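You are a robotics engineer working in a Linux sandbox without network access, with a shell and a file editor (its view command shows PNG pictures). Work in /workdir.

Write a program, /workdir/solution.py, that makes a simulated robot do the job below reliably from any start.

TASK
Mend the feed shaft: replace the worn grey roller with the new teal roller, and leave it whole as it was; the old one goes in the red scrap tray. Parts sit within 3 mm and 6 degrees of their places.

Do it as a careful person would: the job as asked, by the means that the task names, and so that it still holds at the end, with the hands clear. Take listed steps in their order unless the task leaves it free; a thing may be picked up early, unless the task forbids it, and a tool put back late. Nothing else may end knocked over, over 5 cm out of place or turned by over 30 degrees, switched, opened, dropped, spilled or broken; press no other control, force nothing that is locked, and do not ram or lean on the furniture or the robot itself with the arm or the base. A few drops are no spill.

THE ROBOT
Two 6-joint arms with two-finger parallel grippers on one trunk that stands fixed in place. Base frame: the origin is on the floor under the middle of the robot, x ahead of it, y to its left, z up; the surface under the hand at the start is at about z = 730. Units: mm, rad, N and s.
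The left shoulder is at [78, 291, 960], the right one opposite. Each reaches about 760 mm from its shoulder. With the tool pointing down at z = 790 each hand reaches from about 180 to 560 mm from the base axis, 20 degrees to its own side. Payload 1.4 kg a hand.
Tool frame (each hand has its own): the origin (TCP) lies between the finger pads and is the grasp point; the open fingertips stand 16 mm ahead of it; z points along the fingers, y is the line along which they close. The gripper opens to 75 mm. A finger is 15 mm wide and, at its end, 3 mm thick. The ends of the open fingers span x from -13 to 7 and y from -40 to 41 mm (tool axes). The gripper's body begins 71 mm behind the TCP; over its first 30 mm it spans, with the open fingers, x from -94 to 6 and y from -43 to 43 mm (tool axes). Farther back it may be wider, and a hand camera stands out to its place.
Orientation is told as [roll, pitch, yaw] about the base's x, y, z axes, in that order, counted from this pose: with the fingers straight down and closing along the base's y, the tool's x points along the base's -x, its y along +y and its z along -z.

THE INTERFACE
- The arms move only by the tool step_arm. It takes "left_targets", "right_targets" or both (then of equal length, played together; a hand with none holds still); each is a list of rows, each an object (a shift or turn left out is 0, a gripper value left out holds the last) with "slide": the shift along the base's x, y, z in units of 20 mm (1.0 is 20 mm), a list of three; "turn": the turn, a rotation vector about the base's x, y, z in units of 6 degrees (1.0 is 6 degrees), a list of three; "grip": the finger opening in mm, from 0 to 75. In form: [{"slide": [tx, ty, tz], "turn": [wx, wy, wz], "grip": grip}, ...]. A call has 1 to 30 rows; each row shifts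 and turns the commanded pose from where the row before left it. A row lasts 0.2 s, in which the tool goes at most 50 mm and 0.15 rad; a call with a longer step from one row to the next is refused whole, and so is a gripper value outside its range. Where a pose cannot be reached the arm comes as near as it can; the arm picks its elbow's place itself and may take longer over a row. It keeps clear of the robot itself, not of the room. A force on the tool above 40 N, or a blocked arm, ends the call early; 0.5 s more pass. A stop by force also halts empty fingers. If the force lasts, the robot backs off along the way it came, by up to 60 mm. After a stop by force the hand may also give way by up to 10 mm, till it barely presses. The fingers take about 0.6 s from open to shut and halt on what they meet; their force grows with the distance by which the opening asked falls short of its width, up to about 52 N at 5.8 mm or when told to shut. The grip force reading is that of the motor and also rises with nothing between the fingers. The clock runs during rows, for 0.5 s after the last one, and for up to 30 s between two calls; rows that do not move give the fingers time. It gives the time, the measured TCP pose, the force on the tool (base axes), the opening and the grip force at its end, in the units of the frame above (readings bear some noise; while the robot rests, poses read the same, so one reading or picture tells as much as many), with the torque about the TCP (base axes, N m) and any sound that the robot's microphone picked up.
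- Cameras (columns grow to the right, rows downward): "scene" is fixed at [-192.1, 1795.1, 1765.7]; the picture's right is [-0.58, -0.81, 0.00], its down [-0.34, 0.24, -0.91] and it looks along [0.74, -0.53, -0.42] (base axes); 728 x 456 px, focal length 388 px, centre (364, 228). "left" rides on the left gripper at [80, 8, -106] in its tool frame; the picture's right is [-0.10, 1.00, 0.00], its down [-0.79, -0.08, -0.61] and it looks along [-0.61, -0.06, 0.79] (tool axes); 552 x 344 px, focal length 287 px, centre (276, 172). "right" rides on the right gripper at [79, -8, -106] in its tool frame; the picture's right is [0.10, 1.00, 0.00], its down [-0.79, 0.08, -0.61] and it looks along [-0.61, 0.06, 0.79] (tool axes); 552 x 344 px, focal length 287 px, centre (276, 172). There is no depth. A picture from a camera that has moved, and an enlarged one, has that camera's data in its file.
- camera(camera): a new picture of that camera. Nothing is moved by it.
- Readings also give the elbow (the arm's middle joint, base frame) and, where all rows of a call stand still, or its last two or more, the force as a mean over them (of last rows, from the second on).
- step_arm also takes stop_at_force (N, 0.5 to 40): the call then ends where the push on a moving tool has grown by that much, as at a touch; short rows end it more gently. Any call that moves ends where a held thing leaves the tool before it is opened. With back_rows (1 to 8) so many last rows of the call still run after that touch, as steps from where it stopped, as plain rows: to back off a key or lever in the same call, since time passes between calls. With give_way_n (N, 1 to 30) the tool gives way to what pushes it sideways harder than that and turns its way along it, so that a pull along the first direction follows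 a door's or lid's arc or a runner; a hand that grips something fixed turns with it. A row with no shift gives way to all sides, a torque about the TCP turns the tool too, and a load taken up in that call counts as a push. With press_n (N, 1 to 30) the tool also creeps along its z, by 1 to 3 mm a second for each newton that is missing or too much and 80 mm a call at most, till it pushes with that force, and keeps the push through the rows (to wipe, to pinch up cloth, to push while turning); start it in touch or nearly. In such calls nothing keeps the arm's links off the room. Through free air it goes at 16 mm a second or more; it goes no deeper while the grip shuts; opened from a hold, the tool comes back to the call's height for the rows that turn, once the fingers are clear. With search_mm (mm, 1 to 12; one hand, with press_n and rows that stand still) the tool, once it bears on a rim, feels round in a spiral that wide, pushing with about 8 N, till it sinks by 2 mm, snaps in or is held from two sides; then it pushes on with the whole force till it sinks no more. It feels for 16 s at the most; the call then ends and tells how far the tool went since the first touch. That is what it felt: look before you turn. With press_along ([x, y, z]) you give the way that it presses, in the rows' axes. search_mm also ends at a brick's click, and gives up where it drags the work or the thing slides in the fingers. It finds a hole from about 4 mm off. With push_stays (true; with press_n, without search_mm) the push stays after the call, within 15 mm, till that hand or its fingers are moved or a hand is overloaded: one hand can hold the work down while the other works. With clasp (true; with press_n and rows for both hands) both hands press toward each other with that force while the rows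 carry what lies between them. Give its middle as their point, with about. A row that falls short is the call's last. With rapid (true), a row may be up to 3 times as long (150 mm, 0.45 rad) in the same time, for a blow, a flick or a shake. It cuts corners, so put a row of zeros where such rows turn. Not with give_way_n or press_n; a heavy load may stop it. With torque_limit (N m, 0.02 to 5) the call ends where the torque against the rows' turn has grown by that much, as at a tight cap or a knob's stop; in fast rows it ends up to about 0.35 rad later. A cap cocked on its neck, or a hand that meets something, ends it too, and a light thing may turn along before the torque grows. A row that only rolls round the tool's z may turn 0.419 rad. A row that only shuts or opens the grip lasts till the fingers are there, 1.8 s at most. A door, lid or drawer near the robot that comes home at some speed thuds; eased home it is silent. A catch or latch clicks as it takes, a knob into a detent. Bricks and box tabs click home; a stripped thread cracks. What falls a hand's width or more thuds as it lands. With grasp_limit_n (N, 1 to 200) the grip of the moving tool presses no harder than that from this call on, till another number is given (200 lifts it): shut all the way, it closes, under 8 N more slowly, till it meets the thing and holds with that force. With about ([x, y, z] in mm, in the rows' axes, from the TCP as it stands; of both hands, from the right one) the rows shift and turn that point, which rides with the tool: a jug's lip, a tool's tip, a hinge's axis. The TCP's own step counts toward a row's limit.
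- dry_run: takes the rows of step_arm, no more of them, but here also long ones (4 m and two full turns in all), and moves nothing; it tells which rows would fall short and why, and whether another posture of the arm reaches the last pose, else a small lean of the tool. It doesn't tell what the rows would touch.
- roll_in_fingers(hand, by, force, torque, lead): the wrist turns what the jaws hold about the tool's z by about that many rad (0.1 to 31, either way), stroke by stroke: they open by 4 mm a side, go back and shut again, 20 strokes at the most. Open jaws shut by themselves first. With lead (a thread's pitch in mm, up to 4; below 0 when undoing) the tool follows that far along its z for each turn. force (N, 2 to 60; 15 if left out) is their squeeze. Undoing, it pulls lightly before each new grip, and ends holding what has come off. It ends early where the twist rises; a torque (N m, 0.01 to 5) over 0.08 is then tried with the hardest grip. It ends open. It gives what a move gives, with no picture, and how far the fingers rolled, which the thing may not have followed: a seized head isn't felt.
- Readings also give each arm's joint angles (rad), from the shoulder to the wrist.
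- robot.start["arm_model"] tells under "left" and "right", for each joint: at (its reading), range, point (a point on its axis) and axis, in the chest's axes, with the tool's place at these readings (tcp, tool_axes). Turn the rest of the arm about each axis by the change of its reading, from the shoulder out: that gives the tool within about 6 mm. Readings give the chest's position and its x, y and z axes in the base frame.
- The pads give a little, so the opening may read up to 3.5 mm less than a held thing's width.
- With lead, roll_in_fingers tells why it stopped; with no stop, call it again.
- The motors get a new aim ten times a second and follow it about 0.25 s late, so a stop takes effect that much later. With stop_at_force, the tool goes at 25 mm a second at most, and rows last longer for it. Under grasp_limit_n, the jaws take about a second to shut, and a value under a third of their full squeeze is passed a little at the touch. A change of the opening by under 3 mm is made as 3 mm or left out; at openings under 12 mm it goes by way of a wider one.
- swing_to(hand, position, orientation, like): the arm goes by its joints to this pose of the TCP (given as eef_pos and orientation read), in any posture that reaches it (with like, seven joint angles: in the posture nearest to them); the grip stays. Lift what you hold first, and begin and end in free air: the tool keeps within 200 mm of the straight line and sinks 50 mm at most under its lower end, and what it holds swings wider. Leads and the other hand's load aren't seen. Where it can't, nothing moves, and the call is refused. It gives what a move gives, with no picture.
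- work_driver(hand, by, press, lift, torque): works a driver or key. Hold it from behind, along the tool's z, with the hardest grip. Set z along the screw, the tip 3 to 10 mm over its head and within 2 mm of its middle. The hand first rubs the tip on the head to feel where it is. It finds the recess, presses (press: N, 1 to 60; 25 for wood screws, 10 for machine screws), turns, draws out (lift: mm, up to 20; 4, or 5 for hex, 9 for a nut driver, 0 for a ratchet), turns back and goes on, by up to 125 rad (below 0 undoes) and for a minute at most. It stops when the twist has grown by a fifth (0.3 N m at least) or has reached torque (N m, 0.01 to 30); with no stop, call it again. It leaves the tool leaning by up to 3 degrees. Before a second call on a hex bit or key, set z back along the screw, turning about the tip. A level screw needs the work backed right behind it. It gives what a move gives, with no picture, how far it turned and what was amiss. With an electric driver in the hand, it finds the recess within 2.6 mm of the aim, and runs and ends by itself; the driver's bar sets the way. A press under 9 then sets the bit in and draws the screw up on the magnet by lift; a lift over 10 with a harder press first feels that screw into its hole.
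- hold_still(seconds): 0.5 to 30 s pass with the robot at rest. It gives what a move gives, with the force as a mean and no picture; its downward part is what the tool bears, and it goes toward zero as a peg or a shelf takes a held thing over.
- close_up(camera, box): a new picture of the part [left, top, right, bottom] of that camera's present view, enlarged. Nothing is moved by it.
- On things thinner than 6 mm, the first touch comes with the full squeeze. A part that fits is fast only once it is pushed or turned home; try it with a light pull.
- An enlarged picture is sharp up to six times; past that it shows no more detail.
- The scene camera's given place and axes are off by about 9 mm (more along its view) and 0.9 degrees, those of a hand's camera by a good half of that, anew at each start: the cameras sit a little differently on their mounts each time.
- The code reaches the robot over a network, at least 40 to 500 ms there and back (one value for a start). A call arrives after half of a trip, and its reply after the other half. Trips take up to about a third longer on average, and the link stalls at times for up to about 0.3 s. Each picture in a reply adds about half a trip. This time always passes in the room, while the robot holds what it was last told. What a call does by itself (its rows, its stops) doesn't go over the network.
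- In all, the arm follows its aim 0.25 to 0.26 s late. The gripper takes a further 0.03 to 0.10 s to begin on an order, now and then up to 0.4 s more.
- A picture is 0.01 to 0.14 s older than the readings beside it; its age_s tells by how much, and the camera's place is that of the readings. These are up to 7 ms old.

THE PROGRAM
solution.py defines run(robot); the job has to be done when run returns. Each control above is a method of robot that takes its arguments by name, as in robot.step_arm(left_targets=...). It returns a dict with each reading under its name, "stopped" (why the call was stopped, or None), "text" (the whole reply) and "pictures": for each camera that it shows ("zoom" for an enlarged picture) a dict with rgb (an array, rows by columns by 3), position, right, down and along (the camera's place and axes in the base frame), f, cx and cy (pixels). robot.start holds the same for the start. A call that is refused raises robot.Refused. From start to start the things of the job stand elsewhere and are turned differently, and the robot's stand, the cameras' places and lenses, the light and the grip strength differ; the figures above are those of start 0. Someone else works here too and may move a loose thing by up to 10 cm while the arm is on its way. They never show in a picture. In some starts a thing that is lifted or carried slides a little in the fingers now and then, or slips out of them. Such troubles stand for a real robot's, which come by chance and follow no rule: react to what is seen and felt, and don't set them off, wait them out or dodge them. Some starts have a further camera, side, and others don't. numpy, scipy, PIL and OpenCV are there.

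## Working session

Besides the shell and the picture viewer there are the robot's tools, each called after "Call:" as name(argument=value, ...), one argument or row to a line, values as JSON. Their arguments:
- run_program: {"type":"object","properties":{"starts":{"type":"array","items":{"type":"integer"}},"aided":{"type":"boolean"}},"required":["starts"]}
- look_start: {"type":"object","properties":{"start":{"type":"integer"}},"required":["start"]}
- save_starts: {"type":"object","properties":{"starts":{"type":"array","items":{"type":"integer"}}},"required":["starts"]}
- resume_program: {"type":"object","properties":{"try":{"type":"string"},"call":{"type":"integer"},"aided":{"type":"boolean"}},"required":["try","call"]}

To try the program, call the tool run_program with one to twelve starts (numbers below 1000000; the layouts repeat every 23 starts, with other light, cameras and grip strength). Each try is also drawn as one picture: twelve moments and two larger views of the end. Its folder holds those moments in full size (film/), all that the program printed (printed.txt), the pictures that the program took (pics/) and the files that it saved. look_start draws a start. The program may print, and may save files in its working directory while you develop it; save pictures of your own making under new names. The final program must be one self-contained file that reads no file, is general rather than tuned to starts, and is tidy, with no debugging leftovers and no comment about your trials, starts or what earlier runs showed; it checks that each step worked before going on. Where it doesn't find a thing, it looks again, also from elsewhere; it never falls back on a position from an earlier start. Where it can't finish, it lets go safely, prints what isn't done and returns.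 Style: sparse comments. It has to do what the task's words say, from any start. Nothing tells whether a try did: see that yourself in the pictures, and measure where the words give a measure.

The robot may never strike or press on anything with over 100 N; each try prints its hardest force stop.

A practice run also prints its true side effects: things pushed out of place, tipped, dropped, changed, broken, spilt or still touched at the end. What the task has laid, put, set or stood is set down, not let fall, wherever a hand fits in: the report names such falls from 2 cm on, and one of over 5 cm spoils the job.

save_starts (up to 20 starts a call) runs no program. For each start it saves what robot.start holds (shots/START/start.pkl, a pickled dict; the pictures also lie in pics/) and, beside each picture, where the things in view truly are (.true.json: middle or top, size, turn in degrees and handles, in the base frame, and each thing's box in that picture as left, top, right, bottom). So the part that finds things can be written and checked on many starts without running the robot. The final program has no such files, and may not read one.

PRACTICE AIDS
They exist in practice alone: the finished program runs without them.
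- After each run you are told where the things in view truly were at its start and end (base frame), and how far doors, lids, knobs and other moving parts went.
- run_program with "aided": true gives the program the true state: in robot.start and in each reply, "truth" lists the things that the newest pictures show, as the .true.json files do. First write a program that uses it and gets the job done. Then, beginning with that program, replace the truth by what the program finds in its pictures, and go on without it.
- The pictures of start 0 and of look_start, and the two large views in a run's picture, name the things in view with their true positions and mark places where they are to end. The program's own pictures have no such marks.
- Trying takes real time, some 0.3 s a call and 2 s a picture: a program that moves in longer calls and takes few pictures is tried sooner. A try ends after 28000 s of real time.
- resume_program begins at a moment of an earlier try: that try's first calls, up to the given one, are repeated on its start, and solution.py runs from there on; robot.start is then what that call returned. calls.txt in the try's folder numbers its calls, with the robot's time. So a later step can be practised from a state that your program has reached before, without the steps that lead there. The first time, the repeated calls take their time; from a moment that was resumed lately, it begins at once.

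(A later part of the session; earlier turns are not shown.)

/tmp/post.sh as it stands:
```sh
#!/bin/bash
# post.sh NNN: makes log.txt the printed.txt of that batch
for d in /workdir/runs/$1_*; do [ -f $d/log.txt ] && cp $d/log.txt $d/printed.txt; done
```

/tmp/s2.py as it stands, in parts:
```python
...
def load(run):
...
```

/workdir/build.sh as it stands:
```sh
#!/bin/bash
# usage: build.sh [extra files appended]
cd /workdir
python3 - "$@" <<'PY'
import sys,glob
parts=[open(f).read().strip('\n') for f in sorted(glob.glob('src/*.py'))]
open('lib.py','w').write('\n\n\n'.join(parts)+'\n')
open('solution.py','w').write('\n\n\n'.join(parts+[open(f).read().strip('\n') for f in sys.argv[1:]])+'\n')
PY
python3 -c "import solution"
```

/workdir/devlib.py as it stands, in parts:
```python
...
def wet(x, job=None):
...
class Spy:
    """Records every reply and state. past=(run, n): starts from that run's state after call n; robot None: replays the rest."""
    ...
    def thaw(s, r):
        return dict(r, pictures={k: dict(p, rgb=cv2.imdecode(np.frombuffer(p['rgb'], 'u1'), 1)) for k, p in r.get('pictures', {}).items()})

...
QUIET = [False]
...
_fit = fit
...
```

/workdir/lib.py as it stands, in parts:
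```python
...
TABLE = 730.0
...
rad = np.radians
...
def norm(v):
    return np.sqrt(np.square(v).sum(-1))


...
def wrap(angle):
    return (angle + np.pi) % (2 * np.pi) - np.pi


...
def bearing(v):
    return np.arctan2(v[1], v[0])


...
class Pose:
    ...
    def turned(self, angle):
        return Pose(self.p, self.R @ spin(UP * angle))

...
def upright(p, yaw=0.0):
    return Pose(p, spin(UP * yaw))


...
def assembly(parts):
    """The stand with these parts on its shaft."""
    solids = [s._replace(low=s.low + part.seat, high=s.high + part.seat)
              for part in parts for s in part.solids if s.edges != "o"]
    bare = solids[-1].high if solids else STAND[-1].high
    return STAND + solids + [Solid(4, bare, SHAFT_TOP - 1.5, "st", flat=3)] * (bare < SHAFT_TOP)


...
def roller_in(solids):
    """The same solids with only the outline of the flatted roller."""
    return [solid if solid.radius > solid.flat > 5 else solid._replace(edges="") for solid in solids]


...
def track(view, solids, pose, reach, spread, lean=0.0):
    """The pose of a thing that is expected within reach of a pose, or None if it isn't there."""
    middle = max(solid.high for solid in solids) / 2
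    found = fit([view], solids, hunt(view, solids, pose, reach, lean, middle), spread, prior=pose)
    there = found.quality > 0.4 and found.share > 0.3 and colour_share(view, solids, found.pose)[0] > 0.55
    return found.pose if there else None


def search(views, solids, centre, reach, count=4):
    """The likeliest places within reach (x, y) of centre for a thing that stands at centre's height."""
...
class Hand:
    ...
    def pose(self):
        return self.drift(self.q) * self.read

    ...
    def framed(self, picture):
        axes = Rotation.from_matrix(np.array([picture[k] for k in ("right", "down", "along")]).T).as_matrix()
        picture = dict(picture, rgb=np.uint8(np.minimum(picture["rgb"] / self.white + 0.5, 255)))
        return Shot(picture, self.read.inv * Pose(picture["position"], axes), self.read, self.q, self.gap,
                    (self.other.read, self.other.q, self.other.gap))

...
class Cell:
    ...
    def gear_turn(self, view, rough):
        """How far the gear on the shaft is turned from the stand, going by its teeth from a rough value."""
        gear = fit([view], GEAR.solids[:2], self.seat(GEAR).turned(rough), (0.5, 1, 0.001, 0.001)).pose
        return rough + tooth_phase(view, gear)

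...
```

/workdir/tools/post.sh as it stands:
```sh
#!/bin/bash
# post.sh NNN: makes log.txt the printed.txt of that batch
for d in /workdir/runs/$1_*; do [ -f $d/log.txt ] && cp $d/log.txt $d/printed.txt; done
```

```bash
cd /workdir && /tmp/post.sh 077; ./build.sh; cat > /tmp/s3.py <<'E'
import sys,re
exec(open('/workdir/lib.py').read()); exec(open('/workdir/devlib.py').read()); QUIET[0]=True
rows=[]
for run in sys.argv[1:]:
    log=pickle.load(open(f'runs/{run}/rec.pkl','rb')); states=pickle.load(open(f'runs/{run}/states.pkl','rb'))[0]
    spy=Spy(None,('runs/'+run,0)); c=spy.job
    txt=open(f'runs/{run}/log.txt').read(); first=int(re.search(r'\[(\d+)\] +(check|---)',txt).group(1))
    for n in range(first+1,len(log)):
        if log[n][0]!='close_up' or n not in states: continue
        for o,d in zip((c,c.left,c.right),states[n]): o.__dict__.update(wet(d,c))
        hand=c.left if log[n][1]['camera']=='left' else c.right
        T={t['name']:t for t in log[n][2].get('truth',[]) if 'centre' in t}
        if 'new teal roller' not in T or 'drive gear' not in T: continue
        view=hand.view(hand.framed(spy.thaw(log[n][2])['pictures']['zoom']))
        found=track(view,assembly(c.stack),upright([*c.stand.p[:2],TABLE],c.stand.yaw),10,(5,3,.01,.001))
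        if not found: continue
        c.stand=found
        true=wrap(rad(T['new teal roller']['yaw']-90)-c.stand.yaw); g=wrap(rad(T['drive gear']['yaw']-90)-c.stand.yaw)
        way=c.stand.p-view.camera.p; ang=abs(wrap(bearing(way)-c.stand.yaw-true))
        out=[]
        for spread in ([-16,-8,0,8,16],[-8,0,8]):
            fits=[_fit([view],roller_in(assembly(c.stack)),c.stand.turned(true+rad(2)+t),(.7,1,.001,.2)) for t in rad(spread)]
            out.append(np.degrees(wrap(max(fits,key=lambda f:f.evidence).pose.yaw-c.stand.yaw-true)))
        rows.append((np.degrees(ang),run[-3:],hand.side[0],norm(way[:2]),np.degrees(true),*out,np.degrees(c.gear_turn(view,g+rad(2))-g),view.camera.p[2]-TABLE))
for r in sorted(rows): print('ang %3.0f %s %s d %3.0f true %3.0f err %5.1f %5.1f gear %5.1f h %3.0f'%r)
E
OMP_NUM_THREADS=1 python3 /tmp/s3.py 077_start144 077_start153 077_start167 077_start163 075_start106 > /tmp/s3.txt; awk '$NF>200' /tmp/s3.txt; echo; awk '$NF<=200' /tmp/s3.txt | awk 'NR%2'
```

```text
ang  76 144 l d 168 true  28 err  -1.8  -1.8 gear   1.4 h 300
ang  77 153 l d 127 true  20 err  -3.1  -3.1 gear  -2.2 h 324
ang  78 153 l d 125 true  20 err  -2.3  -2.3 gear  -1.8 h 324
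ang  82 144 l d 166 true  22 err -16.0  -2.0 gear   1.8 h 303
ang  82 144 l d 168 true  22 err  -0.5  -1.7 gear   1.8 h 301
ang  84 144 l d 168 true  20 err   3.0   3.0 gear   1.2 h 300
ang  84 144 l d 167 true  20 err -10.1 -10.1 gear   1.4 h 301
ang  84 144 l d 168 true  20 err -14.9 -10.4 gear   1.6 h 300
ang  84 144 l d 168 true  20 err  -2.3  -2.3 gear   1.1 h 300
ang  84 144 l d 168 true  20 err   2.1   2.1 gear   1.2 h 300
ang  86 167 l d 181 true  22 err -11.0  -2.7 gear   1.1 h 309
ang  87 153 l d 125 true   1 err  -0.7  -0.7 gear  -1.8 h 329
ang  90 144 l d 166 true  28 err   2.8   2.8 gear   0.8 h 302
ang  91 167 l d 181 true  17 err  -2.8  -2.8 gear   0.8 h 309
ang  93 144 l d 169 true  11 err  -6.2  -6.2 gear   1.4 h 301
ang  93 153 l d 166 true  20 err  -2.4  -2.4 gear  -1.4 h 300
ang  93 167 l d 181 true  14 err   2.0   2.0 gear   1.0 h 311
ang  93 167 l d 182 true  14 err  -6.3  -6.3 gear   1.0 h 310
ang  94 153 l d 167 true  20 err  -2.2  -2.2 gear  -1.8 h 302
ang  94 153 l d 126 true   4 err  -1.1  -1.1 gear  -1.7 h 326
ang  95 144 l d 168 true   9 err   2.3   2.2 gear   1.0 h 301
ang  95 144 l d 168 true   9 err   2.3   2.3 gear   1.0 h 300
ang  96 153 l d 125 true   3 err  -1.8  -1.8 gear  -1.4 h 327
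ang  96 153 l d 125 true   1 err  -0.6  -0.6 gear  -1.5 h 328
ang  97 144 l d 168 true  22 err   2.2   2.2 gear   1.7 h 302
ang  98 144 l d 166 true  20 err   3.8   3.8 gear   1.2 h 300
ang  98 144 l d 165 true  20 err   4.0   4.0 gear   1.0 h 301
ang  98 144 l d 166 true  20 err   4.0   4.0 gear   1.2 h 302
ang  99 144 l d 168 true  20 err   3.8   3.8 gear   1.2 h 303
ang  99 167 l d 180 true  22 err   1.6   1.6 gear   0.9 h 310
ang 101 163 l d 176 true  18 err  -0.6  -0.6 gear  -0.7 h 302
ang 102 144 l d 168 true   2 err   0.7   0.7 gear   1.8 h 301
ang 104 167 l d 182 true  17 err   1.6   1.6 gear   0.6 h 310
ang 104 144 l d 168 true  -0 err   1.6   1.6 gear   1.5 h 300
ang 105 163 l d 172 true   0 err  -0.4   0.0 gear  -0.2 h 302
ang 107 106 l d 172 true  23 err  -2.0  -2.0 gear  -1.5 h 301
ang 107 167 l d 181 true  14 err   1.0   1.0 gear   0.9 h 310
ang 107 167 l d 179 true   0 err   2.0   2.0 gear   0.7 h 311
ang 107 167 l d 179 true   0 err   2.1   2.1 gear   0.7 h 311
ang 108 144 l d 167 true  11 err   1.6   1.6 gear   1.2 h 302
ang 109 167 l d 180 true  -2 err   0.7   0.7 gear   1.0 h 309
ang 110 144 l d 168 true   9 err   0.7   0.7 gear   1.1 h 303
ang 110 153 l d 205 true   4 err  -1.8  -1.8 gear  -1.5 h 270
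ang 110 153 l d 205 true   4 err  -1.7  -1.7 gear  -1.7 h 270
ang 111 153 l d 205 true   3 err  -1.7  -1.7 gear  -1.2 h 269
ang 111 153 l d 205 true   3 err  -1.6  -1.6 gear  -1.0 h 268
ang 112 106 l d 173 true  18 err  -1.9  -1.7 gear  -1.5 h 302
ang 113 153 l d 206 true   1 err  -1.2  -1.2 gear  -1.2 h 269
ang 114 106 r d 221 true  -0 err  -1.4  -1.4 gear   2.0 h 271
ang 115 163 l d 171 true  18 err  -1.8  -1.8 gear  -0.8 h 303
ang 116 106 r d 219 true   2 err  -1.6  -1.6 gear   2.0 h 273
ang 117 153 l d 167 true   1 err  -1.7  -1.7 gear  -1.4 h 301
ang 117 106 r d 221 true   3 err  -0.4  -0.4 gear   2.0 h 274
ang 117 106 r d 219 true   3 err  -1.5  -1.5 gear   2.0 h 273
ang 117 144 l d 166 true   2 err   1.5   1.5 gear   1.8 h 303
ang 118 163 l d 171 true  -1 err  -0.4  -0.4 gear  -0.7 h 303
ang 118 144 l d 165 true  -0 err   0.9   0.9 gear   1.5 h 301
ang 119 163 l d 176 true   0 err  -0.6  -0.6 gear  -0.1 h 303
ang 122 167 l d 182 true   0 err   0.6   0.6 gear   0.7 h 310
ang 123 167 l d 181 true  -2 err   0.4   0.4 gear   1.0 h 309
ang 127 106 l d 174 true   3 err  -2.1  -2.1 gear  -1.6 h 302
ang 127 106 l d 174 true   3 err  -1.9  -1.9 gear  -1.5 h 301
ang 128 106 l d 174 true   2 err  -2.0  -2.0 gear  -1.4 h 301
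ang 130 106 l d 174 true  -0 err  -2.2  -2.2 gear  -1.6 h 301
ang 132 106 r d 222 true  18 err  -0.6  -0.6 gear   2.0 h 272
ang 132 163 l d 170 true   0 err  -0.7  -0.7 gear  -0.3 h 303
ang 133 153 l d 165 true   1 err  -1.5  -1.5 gear  -1.3 h 302
ang 133 163 l d 171 true  -1 err  -0.3  -0.3 gear  -0.6 h 304
ang 137 106 r d 219 true  23 err  -0.8  -0.8 gear   2.0 h 272
ang 138 153 l d 166 true   1 err  -1.5  -1.5 gear  -1.5 h 301
ang 156 106 l d 171 true   3 err  -2.3  -2.3 gear  -1.6 h 302
ang 156 106 l d 171 true   2 err  -1.9  -1.9 gear  -1.3 h 302

ang  73 144 l d 172 true  29 err  -0.3  -0.6 gear   2.0 h 176
ang  82 144 l d 173 true  21 err  -0.7  -0.7 gear   2.0 h 177
ang  85 167 l d 185 true  19 err -15.5  -1.2 gear   1.0 h 181
ang 104 144 l d 171 true  -2 err   1.2   1.2 gear   2.0 h 177
ang 110 153 l d 173 true  22 err  -1.7  -1.7 gear  -1.3 h 173
ang 117 144 l d 173 true -14 err   1.3   1.3 gear   2.0 h 175
ang 133 106 l d 185 true  23 err  -2.3  -2.3 gear   2.0 h  98
ang 134 153 l d 180 true  20 err  -1.8  -1.8 gear   2.0 h 102
ang 141 106 l d 177 true  23 err  -1.8  -1.8 gear  -1.4 h 173
ang 143 163 r d 181 true -21 err   0.8   1.0 gear   2.0 h 173
ang 149 153 l d 173 true -17 err  -3.6  -3.6 gear   2.0 h 170
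ang 151 153 l d 178 true   3 err  -2.8  -2.8 gear   2.0 h 101
ang 153 153 l d 179 true   1 err  -2.5  -2.5 gear   2.0 h 100
ang 157 106 l d 185 true  -0 err  -2.5  -2.5 gear   2.0 h  98
ang 160 167 r d 175 true  22 err   1.5   1.5 gear   2.0 h 104
ang 163 144 r d 190 true -14 err  -8.1  -8.1 gear   2.0 h  94
ang 163 144 r d 190 true  20 err   6.2   6.2 gear   2.0 h  96
ang 163 144 r d 189 true  20 err   1.0   1.1 gear   2.0 h  95
ang 167 163 r d 185 true  -1 err   0.7   0.7 gear   2.0 h  96
ang 171 167 r d 179 true  -7 err   7.0   7.0 gear   2.0 h 101
ang 172 144 r d 191 true  11 err  14.7  -0.6 gear   3.9 h  95
ang 174 144 r d 192 true   9 err  14.8  14.8 gear   2.0 h  95
ang 175 163 r d 178 true  22 err   0.5   0.5 gear   2.0 h 173
ang 176 167 r d 178 true  -2 err   2.1   2.1 gear   2.0 h 103
ang 176 106 l d 175 true -20 err  -1.0  -1.0 gear  -2.1 h 176
ang 176 106 l d 176 true -20 err  -2.0  -1.7 gear  -1.9 h 175
ang 177 106 l d 184 true -20 err  -0.4  -0.4 gear   2.0 h  97
```

```bash
cd /workdir && grep -n -B14 -A12 "Setback" runs/077_start163/log.txt | cut -c1-220
```

```text
120-[271]    close_on   q [] F [-0.  1.  2.] gap 31.7
121-[273]    see_load  <[-2.2 -7.6 17.5] tilt [ 7.5 27.5] z-0.87 yaw 75> q [0.68 0.68] F [ 0.  0. -2.] gap 31.7
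122-[273] put_on L
123-[277]    sight_stand   q [0.8] F [-1.  0.  1.] gap 74.9
124-[277]    watch True  q [0.8] F [-1.  0.  1.] gap 74.9
125-[279]    see_load  <[-2.1 -6.4 17.1] tilt [ 7.5 27.5] z-0.87 yaw 75> q [0.8  0.79] F [-0. -1.  1.] gap 31.7
126-[282]    gauge  <[ -1.    1.6 134. ] tilt [ 0.6 -0.1] yaw -0> q [0.89 0.78 0.89] F [-1.  0.  1.] gap 31.7
127-[286]    gauge  <[ -0.8   0.4 128.2] tilt [ 0.3 -0. ] yaw -0> q [0.89 0.78 1.  ] F [ 0. -0.  1.] gap 31.7
128-[287]    feel_down  <[  0.1  -0.3 101.4] tilt [-0.1 -0.3] yaw -0> q [] F [-0.  2. 10.] gap 31.7
129-[287]    threaded True  q [] F [-0.  2. 10.] gap 31.7
130-[290]    sight_stand   q [0.8] F [ 4. -3. -1.] gap 51.9
131-[290]    seated True  q [0.88 0.8  0.86]
132-[290] pick L cap G(yaw 90 pitch 30)
133-[294]    sight True <[429.6  38.4 730.9] tilt [-0. -0.] yaw -105> q [0.96] F [ 0. -0.  1.] gap 36.9
134:Setback: the fingers missed the cap
135-[299] recover
136-[308]    seated False  q [0.41 0.89 0.84]
137-[308]    find_stand  <[414.8 -57.7 731.5] tilt [0.1 0.4] yaw -141> [294.72 108.03 734.  ] 4 q [0.41 0.89 0.84]
138-[308] find cap
139-[312]    inspect False [429.57  38.4  741.  ] q [0.15 0.   0.06]
140-[329]    inspect True <[513.6 -14.9 730.3] tilt [ 0. -0.] yaw 6> q [0.55 0.54 0.92]
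141-[329] pick L cap G(yaw 80 pitch 30)
142-[333]    sight True <[513.5 -14.1 731.9] tilt [-0.  0.] yaw -114> q [0.89] F [-2.  2.  1.] gap 37.0
143-[337]    close_on   q [] F [ 4. -2.  0.] gap 16.0
144-[339]    see_load  <[-0.7 -5.9 16.7] tilt [ 5.1 28.2] z-0.87 yaw 80> q [1. 1.] F [ 1. -0. -2.] gap 16.0
145-[339] put_on L
146-[343]    sight_stand   q [0.76] F [-0. -0.  2.] gap 74.9
```

```bash
cd /workdir; ls; wc -l src/* solution.py; cat build.sh; cmp solution.py /tmp/solution_076.py && echo same
```

```text
build.sh
devlib.py
devlib_old.py
exp.py
exp2.py
exp3.py
exp_cycles.py
exp_main.py
explib.py
fake.py
kin.py
lib.py
mont.py
pics
rp.py
rp_old.py
runs
shots
solution.py
src
start0
tools
v
vis0.py
   178 src/a_base.py
   236 src/b_shapes.py
   440 src/c_sight.py
   237 src/d_hand.py
   280 src/e_cell.py
   246 src/f_plan.py
   485 src/g_job.py
  2112 solution.py
  4214 total
#!/bin/bash
# usage: build.sh [extra files appended]
cd /workdir
python3 - "$@" <<'PY'
import sys,glob
parts=[open(f).read().strip('\n') for f in sorted(glob.glob('src/*.py'))]
open('lib.py','w').write('\n\n\n'.join(parts)+'\n')
open('solution.py','w').write('\n\n\n'.join(parts+[open(f).read().strip('\n') for f in sys.argv[1:]])+'\n')
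PY
python3 -c "import solution"
same
```

```bash
cd /workdir; cat src/g_job.py
```

```text
class Job(Planner):
    def __init__(self, robot):
        super().__init__(robot)
        self.watched = self.lined_up = False
        self.line_ups = 0

    @staticmethod
    def fit_load(hand, view, start):
        """The load may slide between the pads; it is taken to have swung there only where that is plain."""
        spread = (3, 3, 0.001, 0.03 if hand.load.flatted else 0.001)
        steady = fit([view], hand.load.solids, start, spread)
        swung = fit([view], hand.load.solids, steady.pose, spread, hinge=hand.pose.R[:, 1])
        angle, gain = norm(swung.pose.axis - steady.pose.axis), swung.evidence - steady.evidence
        return swung if angle > rad(4) and gain > 0.08 * steady.count else steady

    def see_load(self, hand):
        """Measures how the load sits in the fingers."""
        part, tool = hand.load, hand.pose
        view = hand.look((tool * hand.seen)(part.middle), 80)
        best, most = tool * hand.seen, 0
        for turn, reach in [(0, 5)] + [(turn, 20) for turn in range(-40, 41, 8)]:
            pose = tool * Pose(TIP / 2, spin([0, rad(turn), 0])) * Pose(-TIP / 2) * hand.seen
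            shifts = grid((reach, 0.7), (0.7, 0.7), (reach, 0.7)) @ tool.R.T
            found = self.fit_load(hand, view, pose + shifts[match(view, part.solids, pose, shifts).argmax()])
            moved = norm(found.pose(part.middle) - tool(hand.seen(part.middle)))
            evidence = found.evidence - found.count * (0.1 + moved / 100 + abs(turn) / 300)
            if evidence > most and (moved < 6 or colour_share(view, part.solids, found.pose)[0] > 0.5):
                best, most = found.pose, evidence
                if reach == 5 and found.quality > 0.55:
                    break
        hand.seen = hand.held = tool.inv * best

    def sight(self, hand, part):
        """Updates the pose of a loose part from close by, and tells whether it still lies as it did."""
        place = self.places[part]
        view = hand.look(place(part.middle), 100)
        turn = 0.1 if part.flatted or abs(place.axis[2]) < 0.9 else 0.001
        found = track(view, part.solids, place, 22, (8, 1.5, 0.002, turn))
        there = found and norm(found.p - place.p) < (8 if part is GEAR else 15)
        if there and part is GEAR and stands(found):
            found = found.turned(tooth_phase(view, found))
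            afresh = self.setbacks < 5 and self.gear_by_key(hand, found)
            there = not afresh or abs(wrap(afresh.yaw - found.yaw)) < rad(6)
        if there:
            self.places[part] = found
        else:
            self.lose(part, (found or place)(part.middle))
        return part in self.places

    def pick(self, hand, part, grasp):
        hand.grip(grasp.width + OPENING)
        hand.travel(self.places[part] * grasp.tool + 45 * UP)
        if not self.sight(hand, part):
            raise Trouble(f"the {part.name} isn't where it was")
        place = self.places[part]
        tool = place * grasp.tool
        self.lose(part, place(part.middle))
        hand.move(tool + 32 * UP, step=12)
        hand.approach(tool, 10 * UP)
        hand.close_on(part, place)
        hand.move(tool + 40 * UP, step=12)
        self.see_load(hand)

    def lower(self, hand, place, clearance):
        """Lowers the load from a clearance above the place, and lets go once it bears on something."""
        part, axes = hand.load, hand.carrying(place).R
        hand.travel(hand.carrying(place) + (clearance + 20) * UP)
        self.see_load(hand)
        if not stands(place):
            place = part.resting(part.foot(place), axes @ hand.held.R)
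        hand.move(hand.carrying(place) + clearance * UP, step=5)
        if hand.touch_down(hand.carrying(place)) > 14:
            self.avoided.append(place(part.middle))
            raise Trouble(f"something is in the way of the {part.name}")
        self.places[part] = part.resting(part.foot(hand.pose * hand.held), settled(part, place.R))
        self.tops[part] = self.places[part].axis
        hand.grip(hand.gap + OPENING)
        hand.move(hand.pose + 48 * UP, step=15)

    def set_down(self, hand, place):
        part = hand.load
        self.lower(hand, place, 12)
        key_unsure = part is GEAR and WORN not in self.stack
        if key_unsure or not (stands(place) and self.sight(hand, part)):
            self.lose(part, place(part.middle))
            self.find(part)

    def park(self, hand):
        part = hand.load
        for pitch in all_release_pitches(part, hand.held) + [rad(25)]:
            for place in self.landings(hand, part, hand.held, hand.gap, pitch, self.spots(part)):
                return self.set_down(hand, place)
        raise Trouble(f"there is no room for the {part.name}")

    def make_ready(self, part):
        """Moves a loose part till it can be taken as suits where it belongs, and returns that hand and grasp."""
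        for _ in range(5):
            taker = self.taker(part, self.places[part], self.suiting(part))
            if taker:
                hand, grasp, self.places[part] = taker
                return hand, grasp
            hand, grasp, place = self.plan_relay(part)
            self.pick(hand, part, grasp)
            self.set_down(hand, place)
        raise Trouble(f"the {part.name} can't be taken the right way round")

    def fetch(self, part):
        hand, grasp = self.make_ready(part)
        self.pick(hand, part, grasp)
        return hand

    def hold_stand(self, hand):
        """Brings the shut fingertips onto the stand's foot and returns their pose."""
        tool = self.holding_pose(hand)
        way = heading(bearing(tool.axis))
        hand.grip(0)
        hand.travel(tool + (90 * UP - 60 * way), alone=False)
        hand.approach(tool + 3 * UP, 8 * UP - 12 * way, 2)
        for force in (5, 15):
            hand.move(tool, push=-force * UP, step=5, learn=0)
        return tool

    def free_stand(self, hand, tool):
        way = heading(bearing(tool.axis))
        hand.move(tool + 3 * UP, step=5)
        hand.move(tool + (10 * UP - 15 * way), tool + (90 * UP - 90 * way))
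        hand.grip(75)
        hand.withdraw()

    def pull_cap(self, hand, holding):
        tool = hand.pose
        for force in range(4, 56, 3):
            if force % 9 == 4 and hand.other.force[2] < 28:
                hand.other.move(holding, push=-(24 + force / 2) * UP, step=5, learn=0)
            hand.move(tool + force / 6 * UP, push=force * UP, step=3, learn=0, rest=2)
            if hand.pose.p[2] - tool.p[2] > 12:
                return self.sounds.append("pop")
        raise Trouble("the cap doesn't come off")

    def reach_for(self, part, options):
        """Brings open fingers up to a part on the shaft, and returns the hand and grasp chosen from the options."""
        for hand, grasp in options:
            hand.grip(grasp.width + OPENING)
            tool = self.seat(part) * grasp.tool
            hand.travel(tool - 50 * heading(facing(tool)))
            self.sight_stand(hand)
            return hand, grasp
        raise Trouble("the shaft is out of reach")

    def take_hold(self, part, grasp):
        tool = self.seat(part) * grasp.tool
        self.left.approach(tool, -12 * heading(facing(tool)))
        self.left.close_on(part, self.seat(part))
        self.stack.pop()

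    def take_off(self, part):
        """Lifts the topmost part off the shaft with the left hand; for the cap, the right one holds the stand down."""
        hand, grasp = self.reach_for(part, self.shaft_grasps(part, [self.left]))
        if part is CAP:
            holding = self.hold_stand(hand.other)
            self.sight_stand(hand)
            self.take_hold(part, grasp)
            self.pull_cap(hand, holding)
            hand.move(hand.carrying(self.seat(part, SHAFT_TOP + 35)), step=10)
            self.free_stand(hand.other, holding)
        else:
            self.take_hold(part, grasp)
            hand.slide(hand.carrying(self.seat(part, SHAFT_TOP + 12)))
            hand.move(hand.carrying(self.seat(part, SHAFT_TOP + 35)), step=10)
        return hand

    def scrap(self, hand):
        self.see_load(hand)
        self.lower(hand, self.landing_in_tray(hand), 34)
        self.find_tray(hand)

    @property
    def scrapped(self):
        return (WORN in self.places and self.tray is not None
                and norm((self.places[WORN](WORN.middle) - self.tray)[:2]) < 50)

    def load_on_stand(self, hand):
        return self.stand.inv * hand.pose * hand.held

    def correction(self, view, part, place):
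        """What puts a camera right against the stand; the part at its place hides some of that."""
        view, shape = view.without(place(part.corners)), assembly(self.stack)
        found = fit([view], shape, hunt(view, shape, self.stand, 6), (2, 1, 0.004, 0.002), prior=self.stand)
        if found.quality < 0.3:
            raise Trouble("the shaft isn't where it was")
        return self.stand * found.pose.inv

    def gauge(self, hand):
        """Measures where the load is beside the shaft's tip, with both cameras."""
        part, place = hand.load, hand.pose * hand.seen
        view = hand.look(place.p - 20 * UP, 150)
        correction = self.correction(view, part, place)
        place = correction * place
        if self.watched:
            side_view = hand.other.look(self.stand(75 * UP), 175)
            side_view.camera = self.correction(side_view, part, place) * side_view.camera
            place = cross_check(correction(view.camera.p), side_view, part, place)
        hand.held = Pose(hand.pose.inv(place.p), hand.seen.R)

    def align(self, hand, turn):
        """Brings the load's bore over the shaft's tip."""
        def above(height):
            return hand.carrying(self.seat(hand.load, SHAFT_TOP + height).turned(turn))

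        hand.move(hand.pose + UP * max(SHAFT_TOP + 8 - self.load_on_stand(hand).p[2], 0), above(14), step=5)
        self.see_load(hand)
        hand.move(above(9), step=4)
        self.gauge(hand)
        for _ in range(4):
            hand.approach(above(4), 8 * UP, tries=1)
            self.gauge(hand)
            off = self.load_on_stand(hand)
            if norm(off.p[:2]) < 1.7 and norm(off.axis[:2]) < 0.035:
                return

    def threaded(self, hand):
        """Whether the shaft is in the load's bore; the cap goes on so little that only sight can tell."""
        if hand.load is CAP:
            self.gauge(hand)
        aside, height = (3, CAP.seat + 4.5) if hand.load is CAP else (8, THREADED)
        off = self.load_on_stand(hand).p
        return norm(off[:2]) < aside and off[2] < height

    def feel_on(self, hand):
        """Pushes the load onto the shaft's tip, lightly at first, and feels round for it if it stays on top."""
        for force, search in ((4, {}), (7, {}), (5, {"search_mm": 3.5})):
            if self.load_on_stand(hand).p[2] > THREADED:
                hand.feel_down(force, 0 if search else 20, **search)

    def ease_on(self, hand):
        """Lowers the cap bit by bit and shifts it where it rests, since a sudden drop would jolt the gear round."""
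        aside, stops = 0 * UP, 0
        for _ in range(14):
            height = self.load_on_stand(hand).p[2]
            if height < CAP.seat + 2.5:
                return
            hand.move(hand.carrying(self.seat(CAP, height - 2.2)) + aside, step=0.7, learn=0)
            if self.load_on_stand(hand).p[2] > height - 0.7:
                stops += 1
                aside = 0.8 * np.sqrt(stops) * heading(2.4 * stops)

    def thread(self, hand):
        part = hand.load
        for turn in (0, 0, 0) + (11, -11, 22, -22) * part.keyed:
            self.align(hand, rad(turn))
            (self.ease_on if part is CAP else self.feel_on)(hand)
            if self.threaded(hand):
                return
        raise Trouble(f"the {part.name} doesn't go onto the shaft")

    def push_cap(self, hand, tool):
        """Pushes ever harder till the cap snaps home, then works it round in case it is down but cocked."""
        pushes = [(force, 0 * UP) for force in range(4, 37, 4)]
        pushes += [(12, 3 * heading(facing(tool) + way)) for way in rad([0, 90, 180, 270, 0])]
        for force, aside in pushes:
            if not self.cap_fast and hand.pose.p[2] > tool.p[2] - 18:
                hand.move(tool + (aside - force / 8 * UP), push=-force * UP, step=3, learn=0, rest=2)
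        for _ in range(2):
            hand.move(hand.pose + 2 * UP, step=3, learn=0)

    def sink(self, hand):
        """Lowers a threaded load to its seat; where it binds, a lighter grip lets it line up with the shaft."""
        for attempt in range(4):
            depth = self.load_on_stand(hand).p[2] - hand.load.seat
            if depth < 3:
                return
            if attempt == 1:
                hand.squeeze(8)
            elif attempt:
                hand.rock(hand.carrying(self.seat(hand.load, hand.load.seat + depth + 2)), UP, rad(3))
            hand.feel_down(5 + attempt, depth)

    @staticmethod
    def back_off(hand):
        hand.grip(hand.gap + OPENING)
        hand.move(hand.pose + 7 * UP, hand.pose + (7 * UP - 50 * heading(facing(hand.pose))), step=15)

    def leave_on_shaft(self, hand):
        """Seats a threaded load, lets go, backs away and looks whether it sits as it should."""
        part = hand.load
        if part is CAP:
            self.push_cap(hand, hand.carrying(self.seat(part)))
        else:
            self.sink(hand)
        self.lose(part, self.stand.p)
        self.back_off(hand)
        if not self.seated(self.sight_stand(hand), part):
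            raise Trouble(f"the {part.name} isn't on its seat")
        self.stack.append(part)

    def watch(self, hand, lookout):
        try:
            hand.travel(lookout, alone=False)
        except Trouble:
            return False
        self.sight_stand(hand)
        return True

    def put_on(self, hand):
        tools = [hand.carrying(self.seat(hand.load, height)) for height in (SHAFT_TOP + 28, SHAFT_TOP, hand.load.seat)]
        hand.travel(tools[0])
        hand.other.grip(75)
        lookouts = islice(self.lookouts(hand, tools, hand.gap + OPENING), 3)
        self.watched = any(self.watch(hand.other, lookout) for lookout in lookouts)
        if not self.watched:
            hand.other.withdraw()
        self.thread(hand)
        self.leave_on_shaft(hand)

    def turn_part(self, part, start, end):
        """Turns a part on the shaft. The roller carries round what rests on it; the gear is lifted to turn alone."""
        by_round = [pair for pair in self.shaft_grasps(part, self.hands) if pair[1].width == 2 * part.body.radius]
        hand, grasp = self.reach_for(part, by_round)
        place = self.seat(part).turned(start)
        hand.approach(place * grasp.tool, -12 * heading(facing(place * grasp.tool)))
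        try:
            hand.squeeze(4 if part is GEAR else 20)
            hand.held = hand.pose.inv * place
            if part is GEAR:
                place += 1.5 * UP
                hand.wind(place)
            hand.wind(place.turned(end - start))
        finally:
            self.back_off(hand)

    def true_up(self):
        """Turns the new roller back if it has turned within its key's play."""
        for _ in range(3):
            turn = self.roller_turn()
            if abs(turn) < rad(4):
                return
            self.turn_part(NEW, turn, 0)

    def line_up(self):
        """Brings the keyed parts to the middle of their play, since fitting the cap may shake them round.

        The cap hides the gear's key and its teeth look alike. So the gear is set ahead of the roller, is carried by
        it to the end of its play, and from there is set back by a known angle.
        """
        turn = self.roller_turn()
        while self.line_ups < 3:
            self.line_ups += 1
            self.turn_part(NEW, turn, ROLLER_PLAY)
            self.turn_part(GEAR, 0, -rad(17))
            self.turn_part(NEW, self.roller_turn(), -ROLLER_PLAY)
            self.turn_part(GEAR, 0, GEAR_PLAY - ROLLER_PLAY)
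            self.turn_part(NEW, -ROLLER_PLAY, 0)
            turn = self.roller_turn()
            self.face(self.left, self.stand(70 * UP), distance=290)
            if max(abs(turn), abs(self.gear_turn(self.sight_stand(self.left), 0))) < rad(4):
                return True
        self.true_up()
        return False

    def press_on_top(self):
        hand, top = self.left, (CAP.seat + CAP.length + 2) * UP
        yaw = hand.yaw_to(self.stand.p)
        above = self.stand(top + 50 * UP)
        pitch = next((pitch for pitch in rad([15, 22, 30]) if hand.arm.reaches(tip_at(above, yaw, pitch))), rad(36))
        hand.travel(tip_at(self.stand(top + 25 * UP), yaw, pitch) - 25 * heading(yaw))
        hand.grip(0)
        self.sight_stand(hand)
        tool = tip_at(self.stand(top), yaw, pitch) + 0.5 * heading(yaw)
        hand.approach(tool + 3 * UP, 9 * UP)
        self.push_cap(hand, tool)
        hand.move(tool + 2 * UP, tool + 25 * UP, step=5)
        hand.grip(75)

    def press_by_sides(self):
        hand, grasp = self.reach_for(CAP, self.suiting(CAP))
        self.take_hold(CAP, grasp)
        self.leave_on_shaft(hand)

    def fasten_cap(self):
        for press in (self.press_on_top, self.press_by_sides) * 2:
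            if not self.cap_fast:
                press()
        if not self.cap_fast:
            self.take_off(CAP)
            raise Trouble("the cap doesn't snap home")

    def retreat(self, hand):
        """Gets the hand clear of whatever it was at; a load on the shaft stays there."""
        if hand.lost_load:
            self.lose(hand.load, hand.pose.p)
            self.tops.pop(hand.load, None)
            hand.grip(2 * hand.load.body.radius + OPENING)
        if hand.load and (self.cap_fast if hand.load is CAP else self.threaded(hand)):
            self.leave_on_shaft(hand)
        tool = hand.pose
        if not hand.load and self.stand and norm((tool.p - self.stand.p)[:2]) < 45 and tool.p[2] < TABLE + 145:
            way = unit(tool.axis * [1, 1, 0])
            hand.move(tool + 4 * UP, tool + (10 * UP - 55 * way), tool + (60 * UP - 100 * way), step=8, learn=0)
        hand.move(hand.pose + UP * max(TABLE + 185 - hand.pose.p[2], 0), step=15, learn=0)
        if not hand.load:
            hand.grip(75)

    def recover(self):
        for hand in self.hands:
            self.retreat(hand)
        if self.table:
            self.find_stand()
            for hand in self.hands:
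                if hand.load:
                    self.park(hand)

    def step(self):
        """Does the next thing, and tells whether the job is done."""
        if not self.table:
            self.survey()
        elif lost := [part for part in [WORN] + MENDED if self.is_lost(part)]:
            self.find(lost[0])
        elif WORN in self.stack and abs(self.places[NEW].axis[2]) < 0.5:
            self.make_ready(NEW)  # standing it up takes room, so this comes before any part is laid out
        elif WORN in self.stack[:-1]:
            self.park(self.take_off(self.stack[-1]))
        elif not self.scrapped:
            self.find_tray(self.left)
            self.scrap(self.take_off(WORN) if WORN in self.stack else self.fetch(WORN))
        elif self.stack != MENDED:
            part = MENDED[len(self.stack)]
            if part is GEAR and self.setbacks < 6:
                self.true_up()
            self.put_on(self.fetch(part))
        elif not self.cap_fast:
            self.fasten_cap()
        else:
            return self.check()
        return False

    def check(self):
        """A last look at the shaft and the tray."""
        self.lined_up = self.lined_up or self.line_up()
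        tray = self.tray
        self.find_tray(self.left)
        if norm(self.tray - tray) > 15:
            self.lose(WORN, self.tray)
        return self.scrapped and self.cap_fast

    def left_undone(self):
        if not self.scrapped:
            yield "the worn roller isn't in the scrap tray"
        for part in MENDED:
            if part not in self.stack:
                yield f"the {part.name} isn't on the shaft"
        if CAP in self.stack and not self.cap_fast:
            yield "the cap isn't pressed home"
        if self.stack == MENDED and not self.lined_up:
            yield "the keyed parts may not be in line with the shaft's flat"

    def work(self):
        troubled = False
        while self.setbacks < 12:
            try:
                if troubled:
                    self.recover()
                troubled = False
                if self.step():
                    return
            except (Trouble, ValueError) as trouble:
                print("Setback:", trouble)
                self.setbacks += 1
                troubled = True

    def finish(self):
        """Puts down whatever is still held and takes the hands clear."""
        for action, hand in product((self.retreat, self.park) * 3 + (Hand.withdraw,), self.hands):
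            try:
                if hand.load or action != self.park:
                    action(hand)
            except (Trouble, ValueError) as trouble:
                print("Setback:", trouble)


def run(robot):
    job = Job(robot)
    job.work()
    job.finish()
    undone = list(job.left_undone())
    print("Not done: " + "; ".join(undone) if undone else "Done: the shaft is mended and the worn roller scrapped.")
```

```bash
cd /workdir; cat src/e_cell.py
```

```text
class Cell:
    """What is known of the table, and the ways to find it out."""

    def __init__(self, robot):
        self.sounds = ["snap"]  # the cap's snaps and pops so far; it starts out fast
        self.hands = self.left, self.right = Hand(robot, "left", self.sounds), Hand(robot, "right", self.sounds)
        self.left.other, self.right.other = self.right, self.left
        self.stand = self.anchor = self.tray = self.table = None  # the anchor is where the stand's turn was found
        self.stack = [WORN] + MENDED[1:]
        self.places, self.last_seen, self.tops = {}, {}, {}
        self.tried, self.avoided = [], []  # places searched in vain, and places where something was in the way
        self.setbacks = 0

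    @property
    def variation(self):
        """From -1 to 1, another after each setback, so that a second look is from elsewhere."""
        return np.sin(2.4 * self.setbacks)

    @property
    def cap_fast(self):
        return self.sounds[-1] == "snap"

    def seat(self, part, height=None):
        return self.stand * Pose(UP * (part.seat if height is None else height))

    def scan(self):
        """Pictures of the whole table, as (hand, shot)."""
        scans = []
        for hand in self.hands:
            side = np.sign(hand.shoulder[1])
            for yaw, pitch in ((15, 3), (25, 28), (-15, 20)):
                place = [290, side * (190 + 50 * self.variation), TABLE + 260]
                hand.travel(Pose(place, attitude(rad(-side * yaw), rad(pitch))))
                scans.append((hand, hand.shoot()))
        return scans

    def past_stand(self, view):
        """The view, told that the stand hides what lies behind it."""
        return view.without(grid((22, 22), (22, 22), (68, 68)) + self.stand.p + 68 * UP)

    def survey(self):
        scans = self.scan()
        middle, reach = np.array([500, 0, TABLE]), (210, 360)
        for place in search([hand.view(shot) for hand, shot in scans], unkeyed(assembly(self.stack)), middle, reach):
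            sightings = self.calibrate(place)
            if sightings:
                break
        else:
            raise Trouble("the feed shaft wasn't found")
        close = [hand.view(shot) for hand, shot, _ in sightings]
        self.turn_stand(close, [hand.drift(shot.q) * shot.read * stand for hand, shot, stand in sightings])
        views = [self.past_stand(hand.view(shot)) for hand, shot in scans]
        self.table = TableMap(views + [self.past_stand(view) for view in close], self.stand)
        self.tray = self.tray_in(views, middle)
        for point in self.candidates(views, NEW)[:1]:
            self.last_seen[NEW] = point
            self.tops[NEW] = UP + unit((point - self.table.board_middle) * [1, 1, 0])  # or toppled off the board

    def calibrate(self, place):
        """Looks at the stand from several sides and calibrates both arms on it."""
        shape, sightings = unkeyed(assembly(self.stack)), []
        for hand in self.hands:
            shots, stand = [], Pose(place)
            for pitch, turn, back, height in ((8, 0, 130, 170), (29, 29, 110, 120), (46, 0, 130, 90),
                                              (29, -29, 110, 120), (29, 0, 90, 130)):
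                yaw = hand.yaw_to(stand.p) + rad(turn + 10 * self.variation)
                goal = Pose(stand.p + height * UP - back * heading(yaw), attitude(yaw, rad(pitch)))
                if not hand.arm.reaches(goal, 0.05):
                    continue
                hand.move(goal) if shots else hand.travel(goal)
                shot = hand.shoot(stand(60 * UP), 210)
                found = track(hand.view(shot), shape, stand, 25 if shots else 55, (30, 30, 0.1, 0.01), 0.06)
                if found:
                    shots.append(shot)
                    stand = found
                elif not shots:
                    break
            if len(shots) < 3:
                return None
            hand.calibrate_mount(shots)
            for shot in shots:
                found = track(hand.view(shot), shape, stand, 25, (30, 30, 0.1, 0.01), 0.06)
                sightings += [(hand, shot, shot.read.inv * found)] if found else []
        place, error = calibrate_joints(self.hands, sightings, place)
        if error > 1.5:
            raise Trouble("the views of the shaft don't agree")
        self.stand = Pose(place)
        return sightings

    def turn_stand(self, views, poses):
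        """Finds which way the shaft's flat faces from the flat of the roller on it."""
        shape = assembly(self.stack)
        poses = [Pose(pose.p, swing(UP, pose.axis)) for pose in poses]
        turn = best_turn(views, roller_in(shape), poses)
        fits = [fit([view], shape, pose.turned(turn), (3, 3, 0.02, 0.2)) for view, pose in zip(views, poses)]
        self.stand = upright(self.stand.p, turn + np.median([wrap(found.pose.yaw - turn) for found in fits]))
        self.anchor = self.stand.p

    def unknown_ground(self, points):
        """Which points are over something other than table, board or tray that may be tall, being far enough off."""
        far = norm(points[:, :2]) > norm(self.stand.p[:2]) - 20
        return far & self.table.foreign[self.table.index(points)] & ~self.over_tray(points, 40)

    def over_tray(self, points, margin):
        tray = np.inf if self.tray is None else self.tray
        return norm((points - tray)[..., :2]) < 60 + margin

    def clear_above(self, points):
        return not (self.unknown_ground(points) & (points[:, 2] < TABLE + 285)).any()

    def face(self, hand, point, turn=0.0, distance=330):
        """Brings the hand's camera to bear on a point from above, if it can."""
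        for away in (distance, 410, 490):
            for pose in hand.viewpoints(point, away, rad(turn + 12 * self.variation)):
                if self.clear_above(pose(gripper_points(75))):
                    hand.travel(pose)
                    return True
        return False

    def sight_stand(self, hand):
        """Updates the stand's pose from a new picture, which it returns."""
        view = hand.look(self.stand(62 * UP), 175)
        found = track(view, assembly(self.stack), upright([*self.stand.p[:2], TABLE], self.stand.yaw), 10,
                      (5, 3, 0.01, 0.001))
        if not found:
            raise Trouble("the shaft isn't where it was")
        self.stand = found
        if WORN in self.stack and GEAR in self.stack:
            self.stand = found.turned(self.gear_turn(view, 0.6 * self.flat_turn(view)))
        return view

    def flat_turn(self, view):
        """How far the roller on the shaft is turned from the stand."""
        fits = [fit([view], roller_in(assembly(self.stack)), self.stand.turned(turn), (0.7, 1, 0.001, 0.2))
                for turn in rad([-16, -8, 0, 8, 16])]
        return wrap(max(fits, key=lambda found: found.evidence).pose.yaw - self.stand.yaw)

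    def roller_turn(self):
        """The same, from two new pictures that have the flat at a slant, where its turn shows best."""
        def misfit(hand, turn):
            return abs(abs(wrap(hand.yaw_to(self.stand.p) + rad(turn) - self.stand.yaw)) - rad(117))

        turns = []
        for hand, turn in sorted(product(self.hands, range(-30, 31, 15)), key=lambda look: misfit(*look)):
            if self.face(hand, self.stand(70 * UP), turn, 290):
                turns.append(self.flat_turn(self.sight_stand(hand)))
            if len(turns) == 2:
                return np.mean(turns)
        raise Trouble("the shaft can't be looked at")

    def gear_turn(self, view, rough):
        """How far the gear on the shaft is turned from the stand, going by its teeth from a rough value."""
        gear = fit([view], GEAR.solids[:2], self.seat(GEAR).turned(rough), (0.5, 1, 0.001, 0.001)).pose
        return rough + tooth_phase(view, gear)

    def seated(self, view, part):
        """Whether the part shows on its seat; it counts how much better the shaft's outline fits with the part."""
        solids = [solid for solid in part.solids if solid.edges != "o"]
        found = fit([view], solids, hunt(view, solids, self.seat(part), 2), (0.5, 1.5, 0.001, 0.05))
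        bare, full = (fit([view], assembly(parts), self.stand, (1, 1, 0.002, 0.001))
                      for parts in (self.stack, self.stack + [part]))
        plain = found.quality + (full.evidence - bare.evidence) / 100 > 0.52
        return plain and norm(found.pose.p - self.seat(part).p) < 4 and colour_share(view, solids, found.pose)[0] > 0.5

    def find_stand(self):
        """Finds the stand again, and whether a missing part has come down its shaft."""
        hand, shape, old = self.left, unkeyed(assembly(self.stack)), np.r_[self.stand.p[:2], TABLE]
        views, poses = [], []
        for turn in (25, -25):
            self.face(hand, self.stand(70 * UP), turn, 290)
            places = [self.stand.p] if poses else [old] + search([hand.look()], shape, old, (120, 120), 2)
            for place in places:
                view = hand.look(place + 62 * UP, 190)
                found = track(view, shape, upright(place, self.stand.yaw), 12, (10, 2, 0.01, 0.001))
                if found:
                    self.stand, views, poses = found, views + [view], poses + [found]
                    break
        if not poses:
            raise Trouble("the feed shaft wasn't found again")
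        if self.stack and norm(self.stand.p - self.anchor) > 12:
            self.turn_stand(views, poses)
        for part in [WORN] + MENDED:
            if self.is_lost(part) and part.seat == MENDED[len(self.stack) % 5].seat and self.seated(views[-1], part):
                self.stack.append(part)

    def is_lost(self, part):
        return part not in [*self.stack, *self.places, self.left.load, self.right.load]

    @staticmethod
    def tray_in(views, near):
        """The middle of the scrap tray, from the view that shows it most completely."""
        best = (0.35, None)
        for view in views:
            pixels = blob(view, "red", near)
            if pixels is not None:
                points = view.at_height(pixels, TABLE + 20)[:, :2].astype(np.float32)
                centre, sides, _ = cv2.minAreaRect(points)
                misfit = np.abs(np.array(sides) / 128 - 1).max()
                if misfit < best[0]:
                    best = (misfit, np.r_[centre, TABLE + 4])
        return best[1]

    def find_tray(self, hand):
        tray = self.tray
        for _ in range(3):
            if tray is None:
                tray = self.tray_in([owner.view(shot) for owner, shot in self.scan()], self.stand.p)
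            if tray is not None and self.face(hand, tray, distance=380):
                expected, tray = tray, self.tray_in([hand.look()], tray)
                if tray is not None and norm(tray - expected) < 25:
                    self.tray = tray
                    return
        raise Trouble("the scrap tray wasn't found")

    def candidates(self, views, part):
        """Where the part may lie, the likeliest first."""
        cells = (grid((270, 3), (570, 3), (0, 1)) + [470, 0, TABLE]).reshape(181, -1, 3)
        weights = 1.0 * (norm(cells - self.stand.p) > 30)
        weights *= np.min([norm((cells - hand.shoulder)[..., :2]) for hand in self.hands], 0) < 690
        if part.colour not in HUES:
            known = [place(other.corners) for other, place in self.places.items()] + [self.stand(corners_of(STAND))]
            views = [reduce(View.without, known, view) for view in views]
            room, board = self.table.at(cells)
            weights *= np.where(self.over_tray(cells, 55) | (board > -12), 1, np.clip(room / 24, 0.05, 1))
            weights *= np.clip((norm(cells - self.stand.p) - 45) / 25, 0, 1)
        for point in self.tried:
            weights[norm((cells - point)[..., :2]) < 25] *= 0.3
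        if part in self.last_seen:
            weights /= 1 + (norm((cells - self.last_seen[part])[..., :2]) / 200) ** 2
        return likely_places(views, part, cells + (part.middle + 2 * UP), weights)

    def two_views(self, point):
        """Close views of a point from different sides, as (hand, view)."""
        for hand, turn in product(sorted(self.hands, key=lambda hand: norm(hand.shoulder - point)), (-30, 30)):
            if self.face(hand, point, turn):
                view = self.past_stand(hand.look(point, 110))
                if view.shows(point[None])[0]:
                    yield hand, view

    @staticmethod
    def gear_by_key(hand, place):
        """The standing gear's pose with its turn found afresh: roughly by its key, finely by its teeth."""
        view = hand.look(place(GEAR.middle), 50)
        found = track(view, unkeyed(GEAR.solids), place, 5, (3, 1, 0.001, 0.001))
        if not found:
            return None
        found = found.turned(key_turn(view, found))
        return found.turned(tooth_phase(view, found))

    def inspect(self, part, point):
        """Notes the part's pose if two views show it near the point."""
        for _ in range(2):
            views = list(islice(self.two_views(point), 2))
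            found = recognise([view for _, view in views], part, point) if len(views) == 2 else None
            if found is None or not -12 < part.foot(found)[2] - TABLE < 26:
                return False
            expected, point = point, found(part.middle)
            if norm(point - expected) < 18:
                break
        if part is GEAR and stands(found) and not (found := self.gear_by_key(views[-1][0], found)):
            return False
        if part.reversible and found.axis @ self.tops.get(part, UP) < -0.5:
            found *= Pose(part.length * UP, spin([np.pi, 0, 0]))  # the ends look alike, so its top points as it did
        self.places[part] = found
        return True

    def find(self, part):
        """Looks for a part where it was last seen, then all over the table."""
        if part in self.last_seen and self.inspect(part, self.last_seen[part]):
            return
        views = [self.past_stand(hand.view(shot)) for hand, shot in self.scan()]
        for point in self.candidates(views, part):
            if self.inspect(part, point):
                return self.tried.clear()
            self.tried.append(point)
        raise Trouble(f"the {part.name} wasn't found")

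    def lose(self, part, point):
        self.places.pop(part, None)
        self.last_seen[part] = np.r_[point[:2], TABLE + 4] + part.middle
```

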